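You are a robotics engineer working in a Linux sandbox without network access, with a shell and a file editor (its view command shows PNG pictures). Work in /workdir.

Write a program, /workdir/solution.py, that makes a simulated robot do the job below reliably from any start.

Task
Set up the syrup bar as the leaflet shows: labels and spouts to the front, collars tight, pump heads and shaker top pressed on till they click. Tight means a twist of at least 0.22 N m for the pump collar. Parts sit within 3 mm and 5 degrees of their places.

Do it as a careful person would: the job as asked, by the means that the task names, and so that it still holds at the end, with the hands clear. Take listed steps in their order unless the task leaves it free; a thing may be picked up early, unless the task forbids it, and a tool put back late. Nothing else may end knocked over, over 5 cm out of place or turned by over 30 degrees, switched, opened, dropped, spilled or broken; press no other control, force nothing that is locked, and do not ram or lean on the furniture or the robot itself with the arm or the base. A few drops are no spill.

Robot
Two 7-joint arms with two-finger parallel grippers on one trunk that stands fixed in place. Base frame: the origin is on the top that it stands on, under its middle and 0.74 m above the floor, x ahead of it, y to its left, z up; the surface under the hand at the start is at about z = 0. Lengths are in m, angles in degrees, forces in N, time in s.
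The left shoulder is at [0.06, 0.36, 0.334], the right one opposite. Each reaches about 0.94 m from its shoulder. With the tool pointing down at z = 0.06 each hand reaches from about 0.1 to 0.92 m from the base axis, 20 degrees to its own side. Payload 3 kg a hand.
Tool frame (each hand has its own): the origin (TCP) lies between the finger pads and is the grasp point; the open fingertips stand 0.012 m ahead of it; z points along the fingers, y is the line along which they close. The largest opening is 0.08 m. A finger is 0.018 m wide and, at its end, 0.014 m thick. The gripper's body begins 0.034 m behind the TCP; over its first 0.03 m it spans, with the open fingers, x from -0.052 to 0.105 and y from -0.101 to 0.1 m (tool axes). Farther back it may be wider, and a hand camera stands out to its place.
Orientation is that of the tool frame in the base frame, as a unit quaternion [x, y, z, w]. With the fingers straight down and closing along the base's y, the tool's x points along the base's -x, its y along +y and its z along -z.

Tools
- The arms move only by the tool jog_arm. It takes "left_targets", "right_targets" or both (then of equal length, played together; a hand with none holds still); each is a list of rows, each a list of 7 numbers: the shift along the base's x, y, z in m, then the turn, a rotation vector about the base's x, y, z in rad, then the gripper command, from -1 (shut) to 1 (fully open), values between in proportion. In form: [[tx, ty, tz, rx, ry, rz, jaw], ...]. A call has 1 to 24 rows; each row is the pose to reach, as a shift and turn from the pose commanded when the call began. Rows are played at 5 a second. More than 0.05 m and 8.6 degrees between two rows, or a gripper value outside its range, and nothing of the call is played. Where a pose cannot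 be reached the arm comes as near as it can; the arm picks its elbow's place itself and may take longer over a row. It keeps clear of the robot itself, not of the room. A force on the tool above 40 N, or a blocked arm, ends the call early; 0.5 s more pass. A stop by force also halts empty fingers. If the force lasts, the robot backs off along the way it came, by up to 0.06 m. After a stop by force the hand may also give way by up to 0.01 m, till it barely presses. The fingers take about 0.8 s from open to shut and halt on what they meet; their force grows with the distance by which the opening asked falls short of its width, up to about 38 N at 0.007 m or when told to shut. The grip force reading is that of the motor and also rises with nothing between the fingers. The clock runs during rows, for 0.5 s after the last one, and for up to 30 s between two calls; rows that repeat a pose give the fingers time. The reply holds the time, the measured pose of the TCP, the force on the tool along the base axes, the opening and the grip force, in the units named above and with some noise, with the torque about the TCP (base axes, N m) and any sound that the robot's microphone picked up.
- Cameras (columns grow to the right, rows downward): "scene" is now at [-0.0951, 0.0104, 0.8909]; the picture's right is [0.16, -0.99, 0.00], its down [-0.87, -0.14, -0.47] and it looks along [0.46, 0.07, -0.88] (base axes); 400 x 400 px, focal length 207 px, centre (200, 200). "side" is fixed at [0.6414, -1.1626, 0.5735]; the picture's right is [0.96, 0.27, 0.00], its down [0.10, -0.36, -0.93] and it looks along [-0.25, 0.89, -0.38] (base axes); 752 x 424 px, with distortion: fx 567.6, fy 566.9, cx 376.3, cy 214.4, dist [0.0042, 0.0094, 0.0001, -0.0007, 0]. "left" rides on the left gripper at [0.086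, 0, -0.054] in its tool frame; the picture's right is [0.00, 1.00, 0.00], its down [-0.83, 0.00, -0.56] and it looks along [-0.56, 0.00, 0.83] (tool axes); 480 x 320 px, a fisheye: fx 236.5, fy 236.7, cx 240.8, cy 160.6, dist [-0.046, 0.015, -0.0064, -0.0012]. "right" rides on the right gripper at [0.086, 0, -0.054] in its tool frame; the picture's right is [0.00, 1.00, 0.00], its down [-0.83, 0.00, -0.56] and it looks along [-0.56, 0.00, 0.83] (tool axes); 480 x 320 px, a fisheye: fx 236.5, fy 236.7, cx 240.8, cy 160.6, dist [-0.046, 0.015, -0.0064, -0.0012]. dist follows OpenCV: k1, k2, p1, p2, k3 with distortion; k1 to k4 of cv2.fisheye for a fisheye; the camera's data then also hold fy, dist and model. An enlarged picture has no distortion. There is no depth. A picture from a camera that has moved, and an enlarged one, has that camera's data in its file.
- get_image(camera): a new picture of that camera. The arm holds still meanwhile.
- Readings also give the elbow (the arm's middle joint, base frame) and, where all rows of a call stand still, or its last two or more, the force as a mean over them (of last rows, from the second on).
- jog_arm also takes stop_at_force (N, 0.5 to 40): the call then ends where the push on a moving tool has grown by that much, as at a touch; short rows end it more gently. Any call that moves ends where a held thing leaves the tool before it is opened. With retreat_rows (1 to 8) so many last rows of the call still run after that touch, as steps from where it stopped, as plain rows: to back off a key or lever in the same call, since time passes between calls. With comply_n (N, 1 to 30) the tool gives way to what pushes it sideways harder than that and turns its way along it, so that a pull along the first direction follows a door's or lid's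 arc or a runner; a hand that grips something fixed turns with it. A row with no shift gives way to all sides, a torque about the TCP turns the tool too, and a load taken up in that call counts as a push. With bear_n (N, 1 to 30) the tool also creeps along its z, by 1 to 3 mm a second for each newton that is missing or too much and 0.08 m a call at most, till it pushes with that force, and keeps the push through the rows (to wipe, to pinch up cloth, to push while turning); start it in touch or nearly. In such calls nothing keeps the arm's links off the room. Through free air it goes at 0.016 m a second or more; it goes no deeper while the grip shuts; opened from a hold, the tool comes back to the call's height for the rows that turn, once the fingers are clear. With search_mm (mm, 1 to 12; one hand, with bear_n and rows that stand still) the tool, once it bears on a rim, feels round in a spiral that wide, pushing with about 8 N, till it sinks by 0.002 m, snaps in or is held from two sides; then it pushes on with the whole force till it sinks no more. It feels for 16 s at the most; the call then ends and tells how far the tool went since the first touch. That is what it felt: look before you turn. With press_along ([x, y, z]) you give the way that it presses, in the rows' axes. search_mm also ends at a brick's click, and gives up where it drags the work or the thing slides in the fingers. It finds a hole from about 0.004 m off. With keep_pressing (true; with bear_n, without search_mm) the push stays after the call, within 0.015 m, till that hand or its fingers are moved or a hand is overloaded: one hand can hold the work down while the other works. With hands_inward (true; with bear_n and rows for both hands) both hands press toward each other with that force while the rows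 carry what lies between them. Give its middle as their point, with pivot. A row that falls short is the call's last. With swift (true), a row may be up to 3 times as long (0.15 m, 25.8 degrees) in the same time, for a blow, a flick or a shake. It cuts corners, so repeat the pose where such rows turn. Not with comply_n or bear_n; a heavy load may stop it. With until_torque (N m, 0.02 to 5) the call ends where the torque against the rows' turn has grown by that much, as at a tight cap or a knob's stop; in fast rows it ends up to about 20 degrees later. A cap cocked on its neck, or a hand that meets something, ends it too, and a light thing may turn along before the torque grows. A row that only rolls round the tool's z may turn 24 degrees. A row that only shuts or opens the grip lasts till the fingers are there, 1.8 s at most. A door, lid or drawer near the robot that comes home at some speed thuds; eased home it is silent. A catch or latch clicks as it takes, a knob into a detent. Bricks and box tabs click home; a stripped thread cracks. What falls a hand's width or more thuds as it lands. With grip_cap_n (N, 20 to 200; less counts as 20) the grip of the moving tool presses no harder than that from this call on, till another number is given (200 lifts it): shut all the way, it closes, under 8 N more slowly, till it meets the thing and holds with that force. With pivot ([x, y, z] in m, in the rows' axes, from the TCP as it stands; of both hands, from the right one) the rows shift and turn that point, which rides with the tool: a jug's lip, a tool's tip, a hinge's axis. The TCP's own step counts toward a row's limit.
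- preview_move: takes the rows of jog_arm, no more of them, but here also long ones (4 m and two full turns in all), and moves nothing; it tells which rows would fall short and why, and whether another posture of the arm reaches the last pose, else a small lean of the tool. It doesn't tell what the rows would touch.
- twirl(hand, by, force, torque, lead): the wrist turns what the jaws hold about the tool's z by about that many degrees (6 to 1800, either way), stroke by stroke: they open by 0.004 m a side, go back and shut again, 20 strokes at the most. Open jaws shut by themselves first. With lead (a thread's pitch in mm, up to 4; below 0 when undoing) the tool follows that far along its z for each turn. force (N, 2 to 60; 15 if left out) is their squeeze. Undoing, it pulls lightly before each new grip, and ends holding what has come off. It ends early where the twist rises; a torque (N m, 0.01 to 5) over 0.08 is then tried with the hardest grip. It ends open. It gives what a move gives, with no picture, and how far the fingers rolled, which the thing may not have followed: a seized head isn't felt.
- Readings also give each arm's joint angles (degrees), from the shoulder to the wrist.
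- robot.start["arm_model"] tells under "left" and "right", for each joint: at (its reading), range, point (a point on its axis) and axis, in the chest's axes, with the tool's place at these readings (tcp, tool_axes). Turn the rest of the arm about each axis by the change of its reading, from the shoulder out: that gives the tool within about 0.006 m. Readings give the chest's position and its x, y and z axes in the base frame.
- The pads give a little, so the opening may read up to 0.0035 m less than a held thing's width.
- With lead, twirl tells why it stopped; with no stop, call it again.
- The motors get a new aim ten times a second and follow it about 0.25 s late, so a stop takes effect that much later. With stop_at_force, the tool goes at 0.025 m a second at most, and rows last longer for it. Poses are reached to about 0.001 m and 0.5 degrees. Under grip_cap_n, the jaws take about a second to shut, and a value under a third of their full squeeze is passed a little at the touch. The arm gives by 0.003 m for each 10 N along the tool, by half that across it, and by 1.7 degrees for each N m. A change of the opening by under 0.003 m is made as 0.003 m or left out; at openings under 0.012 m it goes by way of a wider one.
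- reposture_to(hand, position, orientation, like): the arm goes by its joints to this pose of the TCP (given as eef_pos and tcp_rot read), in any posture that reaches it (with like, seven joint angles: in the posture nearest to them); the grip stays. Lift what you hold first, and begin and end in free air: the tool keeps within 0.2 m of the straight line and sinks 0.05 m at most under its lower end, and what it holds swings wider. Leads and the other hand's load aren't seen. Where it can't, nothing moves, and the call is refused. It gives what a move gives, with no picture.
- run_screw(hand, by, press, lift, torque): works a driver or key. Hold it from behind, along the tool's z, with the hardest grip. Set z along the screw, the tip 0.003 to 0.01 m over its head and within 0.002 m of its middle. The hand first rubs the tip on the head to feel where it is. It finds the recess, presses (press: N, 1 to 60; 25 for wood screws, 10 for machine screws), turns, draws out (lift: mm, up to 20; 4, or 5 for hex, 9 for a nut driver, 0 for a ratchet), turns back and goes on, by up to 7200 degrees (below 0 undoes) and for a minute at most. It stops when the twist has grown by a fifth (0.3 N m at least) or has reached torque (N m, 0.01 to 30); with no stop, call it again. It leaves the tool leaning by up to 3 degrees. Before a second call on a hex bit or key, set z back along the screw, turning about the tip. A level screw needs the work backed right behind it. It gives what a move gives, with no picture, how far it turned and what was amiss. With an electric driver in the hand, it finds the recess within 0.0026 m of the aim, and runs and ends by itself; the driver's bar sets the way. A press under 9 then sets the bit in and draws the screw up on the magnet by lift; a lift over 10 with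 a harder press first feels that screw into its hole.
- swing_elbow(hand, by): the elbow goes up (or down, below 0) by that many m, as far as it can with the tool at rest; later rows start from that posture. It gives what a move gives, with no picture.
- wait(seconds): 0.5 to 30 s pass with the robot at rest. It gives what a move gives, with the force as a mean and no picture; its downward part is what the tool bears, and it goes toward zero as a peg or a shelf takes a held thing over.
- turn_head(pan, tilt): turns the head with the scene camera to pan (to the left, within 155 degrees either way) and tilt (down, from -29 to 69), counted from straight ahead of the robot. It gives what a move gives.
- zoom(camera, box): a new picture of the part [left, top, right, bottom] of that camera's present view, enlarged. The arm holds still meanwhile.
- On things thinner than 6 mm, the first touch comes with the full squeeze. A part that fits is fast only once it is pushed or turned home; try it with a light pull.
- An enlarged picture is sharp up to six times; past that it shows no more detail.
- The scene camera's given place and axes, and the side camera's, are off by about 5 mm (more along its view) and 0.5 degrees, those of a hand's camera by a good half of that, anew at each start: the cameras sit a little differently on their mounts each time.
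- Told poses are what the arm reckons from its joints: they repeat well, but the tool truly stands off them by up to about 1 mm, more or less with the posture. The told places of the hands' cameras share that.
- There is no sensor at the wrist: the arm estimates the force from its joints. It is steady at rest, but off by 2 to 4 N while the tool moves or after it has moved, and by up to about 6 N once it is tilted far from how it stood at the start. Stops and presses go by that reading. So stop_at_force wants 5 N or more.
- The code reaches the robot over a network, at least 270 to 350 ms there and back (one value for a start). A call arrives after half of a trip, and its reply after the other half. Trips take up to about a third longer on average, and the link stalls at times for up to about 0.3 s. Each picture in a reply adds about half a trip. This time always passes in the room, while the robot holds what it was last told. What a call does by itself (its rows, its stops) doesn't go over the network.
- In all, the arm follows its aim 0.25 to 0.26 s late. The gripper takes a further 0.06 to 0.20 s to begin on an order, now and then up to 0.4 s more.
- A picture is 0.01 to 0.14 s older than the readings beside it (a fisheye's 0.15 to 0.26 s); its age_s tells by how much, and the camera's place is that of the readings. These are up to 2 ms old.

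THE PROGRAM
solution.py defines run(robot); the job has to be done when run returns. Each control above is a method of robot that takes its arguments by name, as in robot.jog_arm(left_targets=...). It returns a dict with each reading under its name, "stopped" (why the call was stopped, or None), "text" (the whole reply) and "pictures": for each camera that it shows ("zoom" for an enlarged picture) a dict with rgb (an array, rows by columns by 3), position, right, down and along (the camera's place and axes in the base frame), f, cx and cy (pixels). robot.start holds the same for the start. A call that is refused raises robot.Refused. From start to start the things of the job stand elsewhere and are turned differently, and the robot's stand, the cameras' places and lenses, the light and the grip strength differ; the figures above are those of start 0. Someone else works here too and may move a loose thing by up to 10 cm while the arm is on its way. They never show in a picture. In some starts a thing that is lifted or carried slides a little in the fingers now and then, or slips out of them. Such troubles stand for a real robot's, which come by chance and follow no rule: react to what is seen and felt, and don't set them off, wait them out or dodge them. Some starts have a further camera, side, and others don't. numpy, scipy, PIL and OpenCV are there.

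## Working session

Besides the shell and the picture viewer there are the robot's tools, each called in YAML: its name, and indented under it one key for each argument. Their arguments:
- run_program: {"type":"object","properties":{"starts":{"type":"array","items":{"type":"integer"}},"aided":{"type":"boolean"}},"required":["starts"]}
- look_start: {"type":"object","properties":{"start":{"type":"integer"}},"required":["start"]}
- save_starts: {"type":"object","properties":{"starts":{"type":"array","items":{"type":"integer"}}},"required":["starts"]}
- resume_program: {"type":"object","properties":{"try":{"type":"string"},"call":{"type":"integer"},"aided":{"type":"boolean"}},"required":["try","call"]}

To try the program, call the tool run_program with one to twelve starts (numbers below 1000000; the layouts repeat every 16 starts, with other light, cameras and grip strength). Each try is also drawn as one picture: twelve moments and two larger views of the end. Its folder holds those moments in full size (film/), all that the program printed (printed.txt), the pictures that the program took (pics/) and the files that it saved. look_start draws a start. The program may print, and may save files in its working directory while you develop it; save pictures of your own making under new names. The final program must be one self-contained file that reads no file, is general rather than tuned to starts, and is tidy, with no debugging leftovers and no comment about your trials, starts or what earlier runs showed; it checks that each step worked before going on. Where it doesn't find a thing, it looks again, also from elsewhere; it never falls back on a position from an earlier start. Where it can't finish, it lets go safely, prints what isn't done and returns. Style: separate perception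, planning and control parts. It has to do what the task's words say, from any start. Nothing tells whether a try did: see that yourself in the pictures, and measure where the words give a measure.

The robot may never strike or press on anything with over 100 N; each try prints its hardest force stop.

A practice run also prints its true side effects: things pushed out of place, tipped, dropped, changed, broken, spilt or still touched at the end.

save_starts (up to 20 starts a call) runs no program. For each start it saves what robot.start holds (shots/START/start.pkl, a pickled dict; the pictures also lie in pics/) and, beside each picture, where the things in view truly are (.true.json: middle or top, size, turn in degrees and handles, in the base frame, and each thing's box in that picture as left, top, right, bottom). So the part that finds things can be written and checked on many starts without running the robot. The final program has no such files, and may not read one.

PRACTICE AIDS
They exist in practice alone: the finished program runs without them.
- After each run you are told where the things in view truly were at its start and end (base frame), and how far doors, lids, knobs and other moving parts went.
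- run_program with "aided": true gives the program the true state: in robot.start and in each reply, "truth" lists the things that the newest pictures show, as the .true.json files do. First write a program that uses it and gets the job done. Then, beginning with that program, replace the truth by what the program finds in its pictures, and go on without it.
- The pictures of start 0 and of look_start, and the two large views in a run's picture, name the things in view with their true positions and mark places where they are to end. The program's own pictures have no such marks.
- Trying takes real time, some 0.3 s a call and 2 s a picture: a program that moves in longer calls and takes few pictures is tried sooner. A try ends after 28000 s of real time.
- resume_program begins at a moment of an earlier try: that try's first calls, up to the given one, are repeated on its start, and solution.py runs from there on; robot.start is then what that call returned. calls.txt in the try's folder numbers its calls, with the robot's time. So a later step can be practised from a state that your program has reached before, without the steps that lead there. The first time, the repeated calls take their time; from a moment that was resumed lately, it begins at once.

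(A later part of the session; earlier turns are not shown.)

```bash
cd /workdir; ls -la . dev; cat dev/build.py; cat dev/p0_head.py dev/p1_shapes.py
```

```text
.:
total 76
drwxr-xr-x  8 agent agent  4096 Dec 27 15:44 .
drwxr-xr-x 22 root  root   4096 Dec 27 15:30 ..
drwxr-xr-x  2 agent agent  4096 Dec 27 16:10 dev
drwxr-xr-x  2 agent agent  4096 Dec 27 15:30 pics
drwxr-xr-x 22 agent agent  4096 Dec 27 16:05 runs
drwxr-xr-x 18 agent agent  4096 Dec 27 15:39 shots
-rw-r--r--  1 agent agent 39865 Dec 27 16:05 solution.py
drwxr-xr-x  3 agent agent  4096 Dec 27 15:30 start0
drwxr-xr-x  2 agent agent  4096 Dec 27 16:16 v

dev:
total 144
drwxr-xr-x 2 agent agent  4096 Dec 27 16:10 .
drwxr-xr-x 8 agent agent  4096 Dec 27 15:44 ..
-rw-r--r-- 1 agent agent  2528 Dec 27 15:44 base_x.py
-rw-r--r-- 1 agent agent   383 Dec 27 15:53 build.py
-rw-r--r-- 1 agent agent  2485 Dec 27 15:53 devtail.py
-rw-r--r-- 1 agent agent   701 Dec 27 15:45 kin0.py
-rw-r--r-- 1 agent agent  3435 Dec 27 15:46 kin1.py
-rw-r--r-- 1 agent agent  2340 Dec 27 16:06 lib.py
-rw-r--r-- 1 agent agent  3532 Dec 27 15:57 off.py
-rw-r--r-- 1 agent agent  3299 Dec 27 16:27 p0_head.py
-rw-r--r-- 1 agent agent  7739 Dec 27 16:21 p1_shapes.py
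-rw-r--r-- 1 agent agent 14684 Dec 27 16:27 p2a_fit.py
-rw-r--r-- 1 agent agent  8950 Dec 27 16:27 p2b_find.py
-rw-r--r-- 1 agent agent 14365 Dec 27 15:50 p3_plan.py
-rw-r--r-- 1 agent agent  2164 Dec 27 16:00 t1.py
-rw-r--r-- 1 agent agent   750 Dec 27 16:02 t1b.py
-rw-r--r-- 1 agent agent  4327 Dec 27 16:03 t2.py
-rw-r--r-- 1 agent agent  1738 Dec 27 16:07 t3.py
-rw-r--r-- 1 agent agent   569 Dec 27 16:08 t3b.py
-rw-r--r-- 1 agent agent   333 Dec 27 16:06 t4.py
-rw-r--r-- 1 agent agent  1767 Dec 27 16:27 t5.py
-rw-r--r-- 1 agent agent  1943 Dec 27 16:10 t6.py
-rw-r--r-- 1 agent agent  1549 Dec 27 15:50 t_dbg.py
-rw-r--r-- 1 agent agent  2004 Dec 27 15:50 t_reach.py
-rw-r--r-- 1 agent agent  3510 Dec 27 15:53 x_data.py
-rw-r--r-- 1 agent agent   758 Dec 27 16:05 x_survey.py
import sys
# usage: build.py final | build.py part1 part2 ... (dev build with logger)
P='/workdir/dev/'
ALL=['p0_head','p1_shapes','p2_see','p3_plan','p4_move','p5_job']
args=sys.argv[1:]
if args==['final']: parts=ALL
elif args and args[0]=='dev': parts=ALL+['devtail']+args[1:]
else: parts=args
open('/workdir/solution.py','w').write(''.join(open(P+p+'.py').read() for p in parts))
"""Sets up the syrup bar as its leaflet shows.

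The file has four parts: the shapes of the things, perception (finding things and measuring their
poses in pictures), planning (arm postures and collision-free ways) and control (moves, skills and
the order of the job). Lengths are in metres and angles in radians unless a name says otherwise.
"""
from dataclasses import dataclass, field, replace
from functools import cached_property

import cv2
import numpy as np
from scipy import ndimage
from scipy.spatial.transform import Rotation

HANDS = ("left", "right")
UP = np.array([0.0, 0.0, 1.0])
DEG = np.pi / 180


def pose(position=(0, 0, 0), rotation=None):
    T = np.eye(4)
    T[:3, 3] = position
    if rotation is not None:
        T[:3, :3] = rotation
    return T


def turn(axis, angle):
    return Rotation.from_euler(axis, angle).as_matrix()


def upright(x, y, z=0.0, yaw=0.0):
    return pose((x, y, z), turn("z", yaw))


def shifted(T, shift):
    return pose(T[:3, 3] + shift, T[:3, :3])


def raised(T, height):
    return shifted(T, height * UP)


def inverse(T):
    return pose(-T[:3, :3].T @ T[:3, 3], T[:3, :3].T)


def apply(T, points):
    return np.asarray(points) @ T[:3, :3].T + T[:3, 3]


def yaw_of(T):
    return np.arctan2(T[1, 0] - T[0, 1], T[0, 0] + T[1, 1])


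def lean_of(T):
    return np.arccos(np.clip(T[2, 2], -1, 1))


def wrap(angle, period=2 * np.pi):
    return (angle + period / 2) % period - period / 2


def unit(v):
    return v / (np.linalg.norm(v, axis=-1, keepdims=True) + 1e-12)


def rotation_between(A, B):
    """The rotation vector, in base axes, that takes pose A's axes to pose B's."""
    return Rotation.from_matrix(B[:3, :3] @ A[:3, :3].T).as_rotvec()


def tool_pose(position, heading, tilt=0.0):
    """Fingers down, the hand camera looking toward `heading`; `tilt` leans the fingers that way too."""
    return pose(position, turn("z", heading) @ turn("y", np.pi - tilt))


@dataclass
class Solid:
    """A box, or with `radius` a box rounded in plan (an upright cylinder if it has no width)."""
    frame: np.ndarray
    half: tuple
    radius: float = 0.0

    def moved(self, T):
        return Solid(T @ self.frame, self.half, self.radius)


def box(x, y, z):
    bounds = np.array([x, y, z], float)
    return Solid(pose(bounds.mean(1)), tuple(np.diff(bounds)[:, 0] / 2))


def cylinder(radius, z, x=0.0, y=0.0):
    return Solid(pose((x, y, np.mean(z))), (0.0, 0.0, (z[1] - z[0]) / 2), radius)


def distances(solids, points):
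    """Signed distances from points (..., 3) to each solid: (..., len(solids))."""
    frames = np.array([s.frame for s in solids], np.float32)
    axes = frames[:, :3, :3].transpose(1, 2, 0).reshape(3, -1)
    origins = np.einsum("sij,si->js", frames[:, :3, :3], frames[:, :3, 3])
    flat = np.asarray(points, np.float32).reshape(-1, 3)
    d = np.abs((flat @ axes).reshape(len(flat), 3, -1) - origins) - np.array([s.half for s in solids], np.float32).T
    plan = (np.hypot(np.maximum(d[:, 0], 0), np.maximum(d[:, 1], 0)) + np.minimum(np.maximum(d[:, 0], d[:, 1]), 0)
            - np.array([s.radius for s in solids], np.float32))
    out = np.hypot(np.maximum(plan, 0), np.maximum(d[:, 2], 0)) + np.minimum(np.maximum(plan, d[:, 2]), 0)
    return out.reshape(np.shape(points)[:-1] + (len(solids),))


# ======================================================================================================
# The things. A thing's frame stands at the middle of its foot, z up, with its front toward -y.
# ======================================================================================================

def segment(a, b, spacing):
    a, b = np.array(a, float), np.array(b, float)
    count = max(2, int(np.linalg.norm(b - a) / spacing))
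    t = (np.arange(count)[:, None] + 0.75) / (count + 0.5)
    return np.hstack([a + t * (b - a), np.tile(unit(b - a), (count, 1))])


def circle(radius, z, count, x=0.0, y=0.0):
    angle = np.arange(count) * 2 * np.pi / count
    c, s, one = np.cos(angle), np.sin(angle), np.ones(count)
    return np.stack([x + radius * c, y + radius * s, z * one, -s, c, 0 * one], 1)


def rectangle(x, y, z, spacing, corner=0.0):
    return ([segment((x[0] + corner, v, z), (x[1] - corner, v, z), spacing) for v in y]
            + [segment((u, y[0] + corner, z), (u, y[1] - corner, z), spacing) for u in x])


def span(middle, half):
    return middle - half, middle + half


def walls(x, y, z, thickness):
    return [box((x[0], x[0] + thickness), y, z), box((x[1] - thickness, x[1]), y, z),
            box(x, (y[0], y[0] + thickness), z), box(x, (y[1] - thickness, y[1]), z)]


@dataclass(eq=False)
class Shape:
    """`creases` are rows of edge points with their tangents and `barrels` (radius, z0, z1) the round parts whose
    outline is seen. `opaque` solids hide what lies behind them and `bulk` is kept clear of. `lid` is the height of
    the level face that is looked for, and the edges repeat after a turn by `symmetry` (0 for any turn)."""
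    name: str
    creases: list
    opaque: list
    bulk: list
    barrels: list = field(default_factory=list)
    lid: float = 0.0
    symmetry: float = 0.0

    @property
    def radius(self):
        return np.linalg.norm(np.vstack(self.creases)[:, :2], axis=1).max()

    def edges(self, eye):
        rows = list(self.creases)
        for radius, z0, z1 in self.barrels:
            if np.hypot(eye[0], eye[1]) > 2 * radius:
                for side in (-1, 1):
                    angle = np.arctan2(eye[1], eye[0]) + side * np.arccos(radius / np.hypot(eye[0], eye[1]))
                    x, y = radius * np.cos(angle), radius * np.sin(angle)
                    rows.append(segment((x, y, z0), (x, y, z1), max(radius / 6, 0.001)))
        return rows


FLOOR_Z = 0.016
POCKET_X, POCKET_Y = (-0.152, -0.076, 0.0, 0.076), 0.0255
RING_X, TROUGH_X, TROUGH_Y = 0.152, -0.038, -0.0335


def stand_shape():
    plate = span(0, 0.1948), span(0, 0.0623)
    rim, bed = (span(TROUGH_X, 0.15), span(TROUGH_Y, 0.025)), (span(TROUGH_X, 0.146), span(TROUGH_Y, 0.021))
    creases = rectangle(*plate, FLOOR_Z - 0.0003, 0.005, 0.003) + rectangle(*plate, 0.0003, 0.005, 0.003)
    creases += rectangle(*rim, 0.022, 0.008) + rectangle(*bed, 0.022, 0.008) + rectangle(*bed, FLOOR_Z, 0.008)
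    creases += [circle(0.0276, 0.036, 36, RING_X, POCKET_Y), circle(0.0247, 0.036, 36, RING_X, POCKET_Y),
                circle(0.0276, FLOOR_Z, 24, RING_X, POCKET_Y)]
    opaque = [box(*plate, (0.001, FLOOR_Z - 0.001)), cylinder(0.0276, (0.01, 0.036), RING_X, POCKET_Y)] + walls(*rim, (0.01, 0.022), 0.004)
    for x in POCKET_X:
        for half, z, spacing in ((0.031, 0.044, 0.005), (0.028, 0.044, 0.005), (0.031, FLOOR_Z, 0.008), (0.026, FLOOR_Z, 0.008)):
            creases += rectangle(span(x, half), span(POCKET_Y, half), z, spacing)
        opaque += walls(span(x, 0.031), span(POCKET_Y, 0.031), (0.01, 0.044), 0.003)
    bulk = [box(*plate, (0, 0.022)), box((-0.183, 0.107), span(POCKET_Y, 0.031), (0, 0.044)),
            cylinder(0.028, (0, 0.036), RING_X, POCKET_Y)]
    return Shape("stand", creases, opaque, bulk, lid=FLOOR_Z, symmetry=2 * np.pi)


def flask_shape(name):
    side = span(0, 0.0245)
    creases = rectangle(side, side, 0.103, 0.002) + rectangle(span(0, 0.025), span(0, 0.025), 0.0, 0.004, 0.003)
    creases += [segment((x, y, 0.003), (x, y, 0.098), 0.005) for x in side for y in side]
    creases += [circle(0.0135, 0.1346, 16), circle(0.0096, 0.1346, 12), circle(0.0232, 0.103, 32)]
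    body = box(side, side, (0.001, 0.103))
    return Shape(name, creases, [body], [body, cylinder(0.015, (0.1, 0.135))], [(0.0135, 0.12, 0.134)], 0.103, np.pi / 2)


def round_shape(name, steps, rings, lid):
    """A turned part from its steps (radius, z0, z1) and its visible rings (radius, z)."""
    solids = [cylinder(radius, (z0, z1)) for radius, z0, z1 in steps]
    return Shape(name, [circle(radius, z, int(16 + 1800 * radius)) for radius, z in rings], solids, solids, steps, lid)


def head_shape():
    body = round_shape("pump head", [(0.014, 0, 0.0188)], [(0.014, 0.0188), (0.012, 0.0209), (0.014, 0.0)], 0.02)
    spout = [segment((x, -0.015, z), (x, -0.055, z), 0.002) for x in span(0, 0.004) for z in (0.019, 0.012)]
    tip = segment((-0.004, -0.0549, 0.019), (0.004, -0.0549, 0.019), 0.0015)
    solids = body.bulk + [box(span(0, 0.004), (-0.055, -0.01), (0.012, 0.019))]
    return replace(body, creases=body.creases + spout + [tip], opaque=solids, bulk=solids, symmetry=2 * np.pi)


def top_shape():
    body = round_shape("shaker top", [(0.0232, 0.0, 0.0141)], [(0.0232, 0.0), (0.0231, 0.0141), (0.0217, 0.016)], 0.016)
    dots = [circle(0.0015, 0.016, 8, *middle[:2]) for radius, count in ((0, 1), (0.00687, 6), (0.01371, 12))
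            for middle in circle(radius, 0, count)]
    return replace(body, creases=body.creases + dots, symmetry=np.pi / 3)


def trough_shape():
    x, y = span(0, 0.145), span(0, 0.02)
    creases = (rectangle(x, y, 0.0195, 0.002, 0.006) + rectangle(span(0, 0.1435), span(0, 0.0185), 0.0198, 0.002, 0.006)
               + rectangle(x, y, 0.001, 0.004, 0.006))
    creases = [rows[::3] if len(rows) > 30 else rows for rows in creases]
    return Shape("drip trough", creases, [box(x, y, (0, 0.0195))], [box(x, y, (0, 0.02))], lid=0.02, symmetry=np.pi)


def rack_shape():
    x, y = span(0, 0.109), span(0, 0.0217)
    creases = rectangle(x, y, RACK_Z, 0.004) + [circle(0.0136, RACK_Z + 0.0015, 16, hole) for hole in RACK_HOLES]
    return Shape("rack", creases, [box(x, y, (RACK_Z - 0.012, RACK_Z))], [box(x, span(0, 0.031), (0, RACK_Z))],
                 lid=RACK_Z, symmetry=np.pi)


def leaflet_shape():
    lean = pose(rotation=turn("x", 60 * DEG))
    flat = rectangle(span(0, 0.212), (0, 0.302), 0, 0.008) + rectangle((0.01, 0.196), (0.015, 0.074), 0, 0.003)
    creases = [np.hstack([apply(lean, rows[:, :3]), apply(lean, rows[:, 3:])]) for rows in flat]
    bulk = [box(span(0, 0.214), (0, 0.306), (-0.02, 0)).moved(lean), box(span(0, 0.214), (0.12, 0.2), (0, 0.2))]
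    return Shape("leaflet", creases, bulk[:1], bulk, symmetry=2 * np.pi)


RACK_Z, RACK_HOLES = 0.122, (-0.078, -0.026, 0.026, 0.078)
STAND, TROUGH, HEAD, TOP = stand_shape(), trough_shape(), head_shape(), top_shape()
FLASKS = [flask_shape(flavour + " flask") for flavour in ("cake batter", "chocolate", "raspberry", "mint")]
RACK, LEAFLET = rack_shape(), leaflet_shape()
PUMP = round_shape("pump", [(0.0025, 0.0, 0.075), (0.0085, 0.088, 0.116), (0.0136, 0.116, 0.1175), (0.006, 0.1175, 0.145),
                            (0.004, 0.146, 0.155)], [(0.0136, 0.1175), (0.006, 0.145), (0.004, 0.155), (0.003, 0.156)], 0.1175)
COLLAR = round_shape("pump collar", [(0.0184, 0.0, 0.013)], [(0.0177, 0.0171), (0.0065, 0.0171), (0.0182, 0.0)], 0.017)
COLLAR.opaque = COLLAR.bulk = COLLAR.bulk + [cylinder(0.0177, (0.013, 0.0171))]
SHAKER = round_shape("sprinkle shaker", [(0.022, 0.002, 0.053)], [(0.022, 0.0), (0.022, 0.053), (0.0189, 0.0675), (0.0166, 0.0675)], 0.03)
SHAKER.bulk = SHAKER.bulk + [cylinder(0.019, (0.053, 0.068))]
```

```bash
cd /workdir; cat dev/p2a_fit.py
```

```text
# ======================================================================================================
# Perception, part 1: pictures, and poses measured from the edges in them
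# ======================================================================================================

CAMERA_ON_TOOL = pose((0.086, 0, -0.054), np.array([[0, -0.8272, -0.5619], [1, 0, 0], [0, -0.5619, 0.8272]]))
RESTING = np.array([0.02, 0.02, 0.0002, 0.001, 0.001, 0.5])
UNCALIBRATED = np.array([0.02, 0.02, 0.004, 0.005, 0.005, 0.5])
IN_HAND = np.array([0.003, 0.001, 0.002, 0.01, 0.06, 0.1])


def twist(values):
    return pose(values[:3], Rotation.from_rotvec(values[3:]).as_matrix())


def sample(image, uv):
    flat = np.asarray(uv, np.float32).reshape(-1, 2)
    padded = np.resize(flat, (max(1, -(-len(flat) // 1024)), 1024, 2))
    values = cv2.remap(image, padded, None, cv2.INTER_LINEAR, borderMode=cv2.BORDER_REPLICATE)
    return values.reshape((-1,) + image.shape[2:])[:len(flat)].reshape(np.shape(uv)[:-1] + image.shape[2:])


def hidden(points, eye, solids, slack=0.0003):
    """Which points have one of the solids between them and the eye."""
    result = np.zeros(len(points), bool)
    if not len(solids):
        return result
    centres = np.array([solid.frame[:3, 3] for solid in solids]) - eye
    sizes = np.linalg.norm([np.add(solid.half, (solid.radius, 0, 0)) for solid in solids], axis=1)
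    grazed = (centres ** 2).sum(1)[:, None] - (centres @ unit(points - eye).T) ** 2 < sizes[:, None] ** 2
    for k in np.flatnonzero(grazed.any(1)):
        solid, back, chosen = solids[k], inverse(solids[k].frame), grazed[k] & ~result
        start = apply(back, points[chosen])
        ray = apply(back, eye) - start + 1e-9
        half = np.array(solid.half) + [solid.radius, solid.radius, 0] - slack
        a, b = (-half - start) / ray, (half - start) / ray
        enter, leave = np.minimum(a, b).max(1), np.maximum(a, b).min(1)
        if solid.radius:
            square = (ray[:, :2] ** 2).sum(1)
            middle = -(start[:, :2] * ray[:, :2]).sum(1) / square
            reach = middle ** 2 - ((start[:, :2] ** 2).sum(1) - half[0] ** 2) / square
            enter = np.maximum(enter, middle - np.sqrt(np.maximum(reach, 0)))
            leave = np.minimum(leave, middle + np.sqrt(np.maximum(reach, 0)))
        result[chosen] = np.maximum(enter, 0) < np.minimum(leave, 1)
    return result


@dataclass
class Tones:
    """The smoothed logarithm of a picture's colours, with the size of its slope's noise."""
    image: np.ndarray
    noise: float
    blur: float

    @cached_property
    def edges(self):
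        """For each pixel, twice the direction across an edge, as a vector that is as long as the edge is clear."""
        gx, gy = (cv2.Sobel(self.image, cv2.CV_32F, *order, scale=1 / 8) for order in ((1, 0), (0, 1)))
        xx, yy, xy = (np.einsum("ijk,ijk->ij", a, b) for a, b in ((gx, gx), (gy, gy), (gx, gy)))
        window = 2 * int(self.blur + 0.5) + 1
        scale = cv2.dilate(xx + yy, np.ones((window, window))) + (2.5 * self.noise) ** 2
        return np.dstack([(xx - yy) / scale, 2 * xy / scale]).astype(np.float32)


class Picture:
    """A picture with its camera. `mount` corrects the told pose; `blockers` are solids that may hide things."""

    def __init__(self, data, camera, mount=np.eye(4), blockers=()):
        self.rgb, self.camera, self.blockers = data["rgb"], camera, list(blockers)
        axes = Rotation.from_matrix(np.column_stack([data["right"], data["down"], data["along"]])).as_matrix()
        self.told = pose(data["position"], axes)
        self.pose = self.told @ mount
        self.focal = np.array([data["f"], data.get("fy", data["f"])])
        self.centre = np.array([data["cx"], data["cy"]]) - (0.5 if camera == "scene" else 0.0)
        self.fisheye = data["dist"] if data.get("model") == "fisheye" else None
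        self.size = np.array(self.rgb.shape[1::-1])
        self.logarithm = np.log(self.rgb + np.float32(0.15 * np.percentile(self.rgb[::4, ::4], 75) + 2))
        self._tones = {}

    @property
    def eye(self):
        return self.pose[:3, 3]

    def project(self, points):
        local = (points - self.eye) @ self.pose[:3, :3]
        if self.fisheye is None:
            return local[..., :2] / np.maximum(local[..., 2:], 1e-4) * self.focal + self.centre
        radius = np.linalg.norm(local[..., :2], axis=-1, keepdims=True) + 1e-12
        angle = np.minimum(np.arctan2(radius, local[..., 2:]), 1.4)
        bent = angle * np.polyval(np.r_[self.fisheye[::-1], 1], angle ** 2)
        return local[..., :2] / radius * bent * self.focal + self.centre

    def shows(self, uv, border=3):
        u, v = np.moveaxis(uv, -1, 0)
        inside = (u > border) & (v > border) & (u < self.size[0] - 1 - border) & (v < self.size[1] - 1 - border)
        return inside if self.fisheye is None else inside & (np.linalg.norm(uv - self.centre, axis=-1) < 0.48 * self.size[0])

    def grain(self, point):
        """The size of a pixel at this point."""
        return np.linalg.norm(point - self.eye) / self.focal[0]

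    def tones(self, blur):
        blur = 2 ** (round(2 * np.log2(max(blur, 0.7))) / 2)
        if blur not in self._tones:
            image = cv2.GaussianBlur(self.logarithm, (0, 0), blur)
            noise = np.median(np.linalg.norm(np.diff(image[::5], axis=1), axis=-1)) + 0.004 / blur
            self._tones[blur] = Tones(image, noise, blur)
        return self._tones[blur]


class Outline:
    """The edge points of a shape at pose T that a picture shows, or with `whole` all that face its camera."""

    def __init__(self, shape, T, picture, whole=False):
        eye = apply(inverse(T), picture.eye)
        rows = np.vstack(shape.edges(eye))
        keep = ~hidden(rows[:, :3], eye, shape.opaque) & (np.abs((unit(rows[:, :3] - eye) * rows[:, 3:]).sum(1)) < 0.96)
        if not whole:
            points = apply(T, rows[keep, :3])
            keep[keep] = picture.shows(picture.project(points)) & ~hidden(points, picture.eye, picture.blockers)
        self.picture, self.index, self.local = picture, np.flatnonzero(keep), rows[keep]
        self.place(T)

    def place(self, T):
        self.points = apply(T, self.local[:, :3])
        self.uv = self.picture.project(self.points)
        self.along = unit(self.picture.project(self.points + 1e-5 * self.local[:, 3:] @ T[:3, :3].T) - self.uv)
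        self.across = self.along[:, ::-1] * [1, -1]

    def match(self, reach):
        """For each point: how far off the likeliest edge within `reach` lies, how sure that is, and
        the direction in space in which that distance is counted."""
        picture = self.picture
        slopes = np.stack([((picture.project(self.points + 1e-5 * axis) - self.uv) * self.across).sum(1) / 1e-5
                           for axis in np.eye(3)], 1)
        scale = np.linalg.norm(slopes, axis=1)
        pixels = max(reach * np.median(scale), 1.3)
        blur = max(pixels / 5, 0.8)
        tones = picture.tones(blur)
        steps = np.arange(-pixels - 1.5 * blur, pixels + 1.6 * blur, blur / 2)
        steps -= steps.mean()
        strip = (self.uv[:, None, None] + steps[:, None, None] * self.across[:, None, None]
                 + blur * np.array([-3, -1, 1, 3])[:, None] * self.along[:, None, None])
        slope = np.gradient(sample(tones.image, strip), blur / 2, axis=1)
        strength = np.linalg.norm(slope.mean(2), axis=-1)
        ragged = slope.var(2).sum(-1)[:, 1:-1]
        before, here, after = strength[:, :-2], strength[:, 1:-1], strength[:, 2:]
        offsets = steps[1:-1] + blur / 4 * np.clip((after - before) / np.maximum(2 * here - before - after, 1e-9), -1, 1)
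        clear = np.where((here > before) & (here >= after), here ** 2 / (here ** 2 + (1.5 * tones.noise) ** 2 + 2 * ragged), 0)
        merit = clear * (here / strength.max(1, keepdims=True).clip(1e-9)) ** 0.7 * np.exp(-(offsets / pixels) ** 2)
        best = (np.arange(len(merit)), merit.argmax(1))
        sure = clear[best] * np.clip(1 - (offsets[best] / pixels) ** 2, 0, 1) ** 2
        return offsets[best] / scale, sure, slopes / scale[:, None]


@dataclass
class Fit:
    pose: np.ndarray
    support: float
    count: int


def levers(points, directions, frame):
    """How a distance along each direction grows with a twist of the points in `frame`."""
    return np.hstack([directions @ frame[:3, :3], np.cross(points - frame[:3, 3], directions) @ frame[:3, :3]])


def refine(shape, T, pictures, freedom=RESTING, reach=0.002, axes=None, expected=None):
    """Draws the shape's edges onto those in the pictures. `freedom` is how far the pose is likely to be
    from `expected`, as shifts and turns in the frame `axes`."""
    expected = T if expected is None else expected
    axes = expected if axes is None else axes
    change = inverse(axes) @ T @ inverse(expected) @ axes
    state = np.r_[change[:3, 3], Rotation.from_matrix(change[:3, :3]).as_rotvec()]
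    finest = max(0.0004, 1.3 * min(p.grain(T[:3, 3]) for p in pictures))
    fit = Fit(T, 0.0, 0)
    for window in np.r_[np.geomspace(max(reach, finest), finest, 6), finest, finest]:
        normal, pull, sures = np.diag(freedom ** -2.0), -state / freedom ** 2, []
        for outline in (Outline(shape, T, picture) for picture in pictures):
            if len(outline.points) > 5:
                offsets, sure, directions = outline.match(window)
                J = levers(outline.points, directions, shifted(axes, axes[:3, :3] @ state[:3]))
                weight = sure * min(1, 100 / len(sure)) / (0.6 * window) ** 2
                normal, pull = normal + J.T @ (J * weight[:, None]), pull + J.T @ (weight * offsets)
                sures.append(sure)
        if not sures:
            break
        state = state + np.linalg.solve(normal, pull)
        T = axes @ twist(state) @ inverse(axes) @ expected
        fit = Fit(T, np.concatenate(sures).mean(), sum(map(len, sures)))
    return fit


def search(shape, guesses, shifts, picture, step, keep=3):
    """The poses among all guesses, each moved by all shifts, whose edges lie best on the picture's."""
    edges = picture.tones(0.7 * step / picture.grain(guesses[0][:3, 3])).edges
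    scores = np.zeros((len(guesses), len(shifts)))
    for k, T in enumerate(guesses):
        outline = Outline(shape, T, picture)
        every = len(outline.points) // 120 + 1
        points, (nx, ny) = outline.points[::every], outline.across[::every].T
        uv = picture.project(points + shifts[:, None])
        seen = picture.shows(uv)
        agreement = np.einsum("spk,kp->sp", sample(edges, uv), [nx * nx - ny * ny, 2 * nx * ny])
        scores[k] = (agreement * seen).sum(1) / (seen.sum(1) + 10)
    found = []
    for _ in range(keep):
        k, i = np.unravel_index(scores.argmax(), scores.shape)
        found.append(shifted(guesses[k], shifts[i]))
        near = [j for j, T in enumerate(guesses) if np.linalg.norm(rotation_between(T, guesses[k])) < 15 * DEG]
        scores[np.ix_(near, np.linalg.norm(shifts - shifts[i], axis=1) < 2.5 * step)] = -1
    return found


def grid_of(step, *spans):
    """Shifts within an ellipse whose half axes are the given vectors."""
    counts = [max(1, int(round(np.linalg.norm(v) / step))) for v in spans]
    t = np.stack(np.meshgrid(*[np.linspace(-1, 1, 2 * n + 1) for n in counts]), -1).reshape(-1, len(spans))
    return t[np.linalg.norm(t, axis=1) < 1.1] @ np.array(spans)


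def locate(shape, T, picture, radius, swing=0.0, freedom=RESTING):
    """The best fit of an upright shape within `radius` of T, and turned by up to `swing` from it."""
    step = max(radius / 14, 0.0007, 0.8 * picture.grain(T[:3, 3]))
    swing = min(swing, shape.symmetry / 2)
    count = int(np.ceil(swing * shape.radius / (2 * step)))
    guesses = [T @ upright(0, 0, 0, yaw) for yaw in np.linspace(-swing, swing, 2 * count + 1) * (count > 0)]
    if freedom[2] > 0.002:
        guesses = [shifted(G, depth * picture.pose[:3, 2]) for G in guesses for depth in freedom[2] * np.linspace(-2, 2, 7)]
    starts = search(shape, guesses, grid_of(step, (radius, 0, 0), (0, radius, 0)), picture, step)
    return max((refine(shape, start, [picture], freedom, 2 * step) for start in starts), key=lambda fit: fit.support)


def locate_in_hand(shape, T, tool, picture):
    """The best fit of a shape held near T. It may have slid along the pads, and turned about the line between them."""
    pitches = np.linspace(-1, 1, 2 * int(np.linalg.norm(T[:3, 3] - tool[:3, 3]) / 0.02 + shape.radius / 0.012) + 3) * 10 * DEG
    yaws = np.linspace(-1, 1, 7) * 9 * DEG if shape in (HEAD, *FLASKS) else [0.0]
    guesses = [tool @ pose(rotation=turn("y", pitch)) @ inverse(tool) @ T @ upright(0, 0, 0, yaw) for pitch in pitches for yaw in yaws]
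    starts = [T] + search(shape, guesses, grid_of(0.0008, 0.007 * tool[:3, 0], 0.007 * tool[:3, 2]), picture, 0.0008)
    return max((refine(shape, start, [picture], IN_HAND, 0.0015, tool, T) for start in starts), key=lambda fit: fit.support)


def calibrate(shape, pictures, seen_at, known=None):
    """Fits a resting shape's pose, unless it is `known`, together with the error of the camera's mount, starting
    from where each picture by itself shows it. Returns the fit and the mount."""
    spread = np.r_[RESTING if known is None else [0.0003] * 6, [0.003] * 3, [0.006] * 3]
    state = np.zeros(12)
    T = upright(*seen_at[0][:2, 3], 0, yaw_of(seen_at[0])) if known is None else known
    in_camera = [inverse(picture.pose) @ seen for picture, seen in zip(pictures, seen_at)]
    for round_, window in enumerate((0.001, 0.001, 0.001, 0.001, 0.001, 0.0008, 0.0008)):
        normal, pull, sures = np.diag(spread ** -2.0), -state / spread ** 2, []
        for picture, seen in zip(pictures, in_camera):
            picture.pose = picture.told @ twist(state[6:])
            joint = T @ twist(state[:6])
            outline = Outline(shape, picture.pose @ seen if round_ < 4 else joint, picture)
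            offsets, sure, directions = outline.match(window)
            offsets = offsets + ((outline.points - apply(joint, outline.local[:, :3])) * directions).sum(1)
            J = np.hstack([levers(outline.points, directions, joint), -levers(outline.points, directions, picture.pose)])
            weight = sure * min(1, 30 / len(sure)) / 0.0007 ** 2 / (1 + (round_ > 1) * (offsets / 0.001) ** 2)
            normal, pull = normal + J.T @ (J * weight[:, None]), pull + J.T @ (weight * offsets)
            sures.append(sure)
        state = state + np.linalg.solve(normal, pull)
    return Fit(T @ twist(state[:6]), min(sure.mean() for sure in sures), sum(map(len, sures))), twist(state[6:])
```

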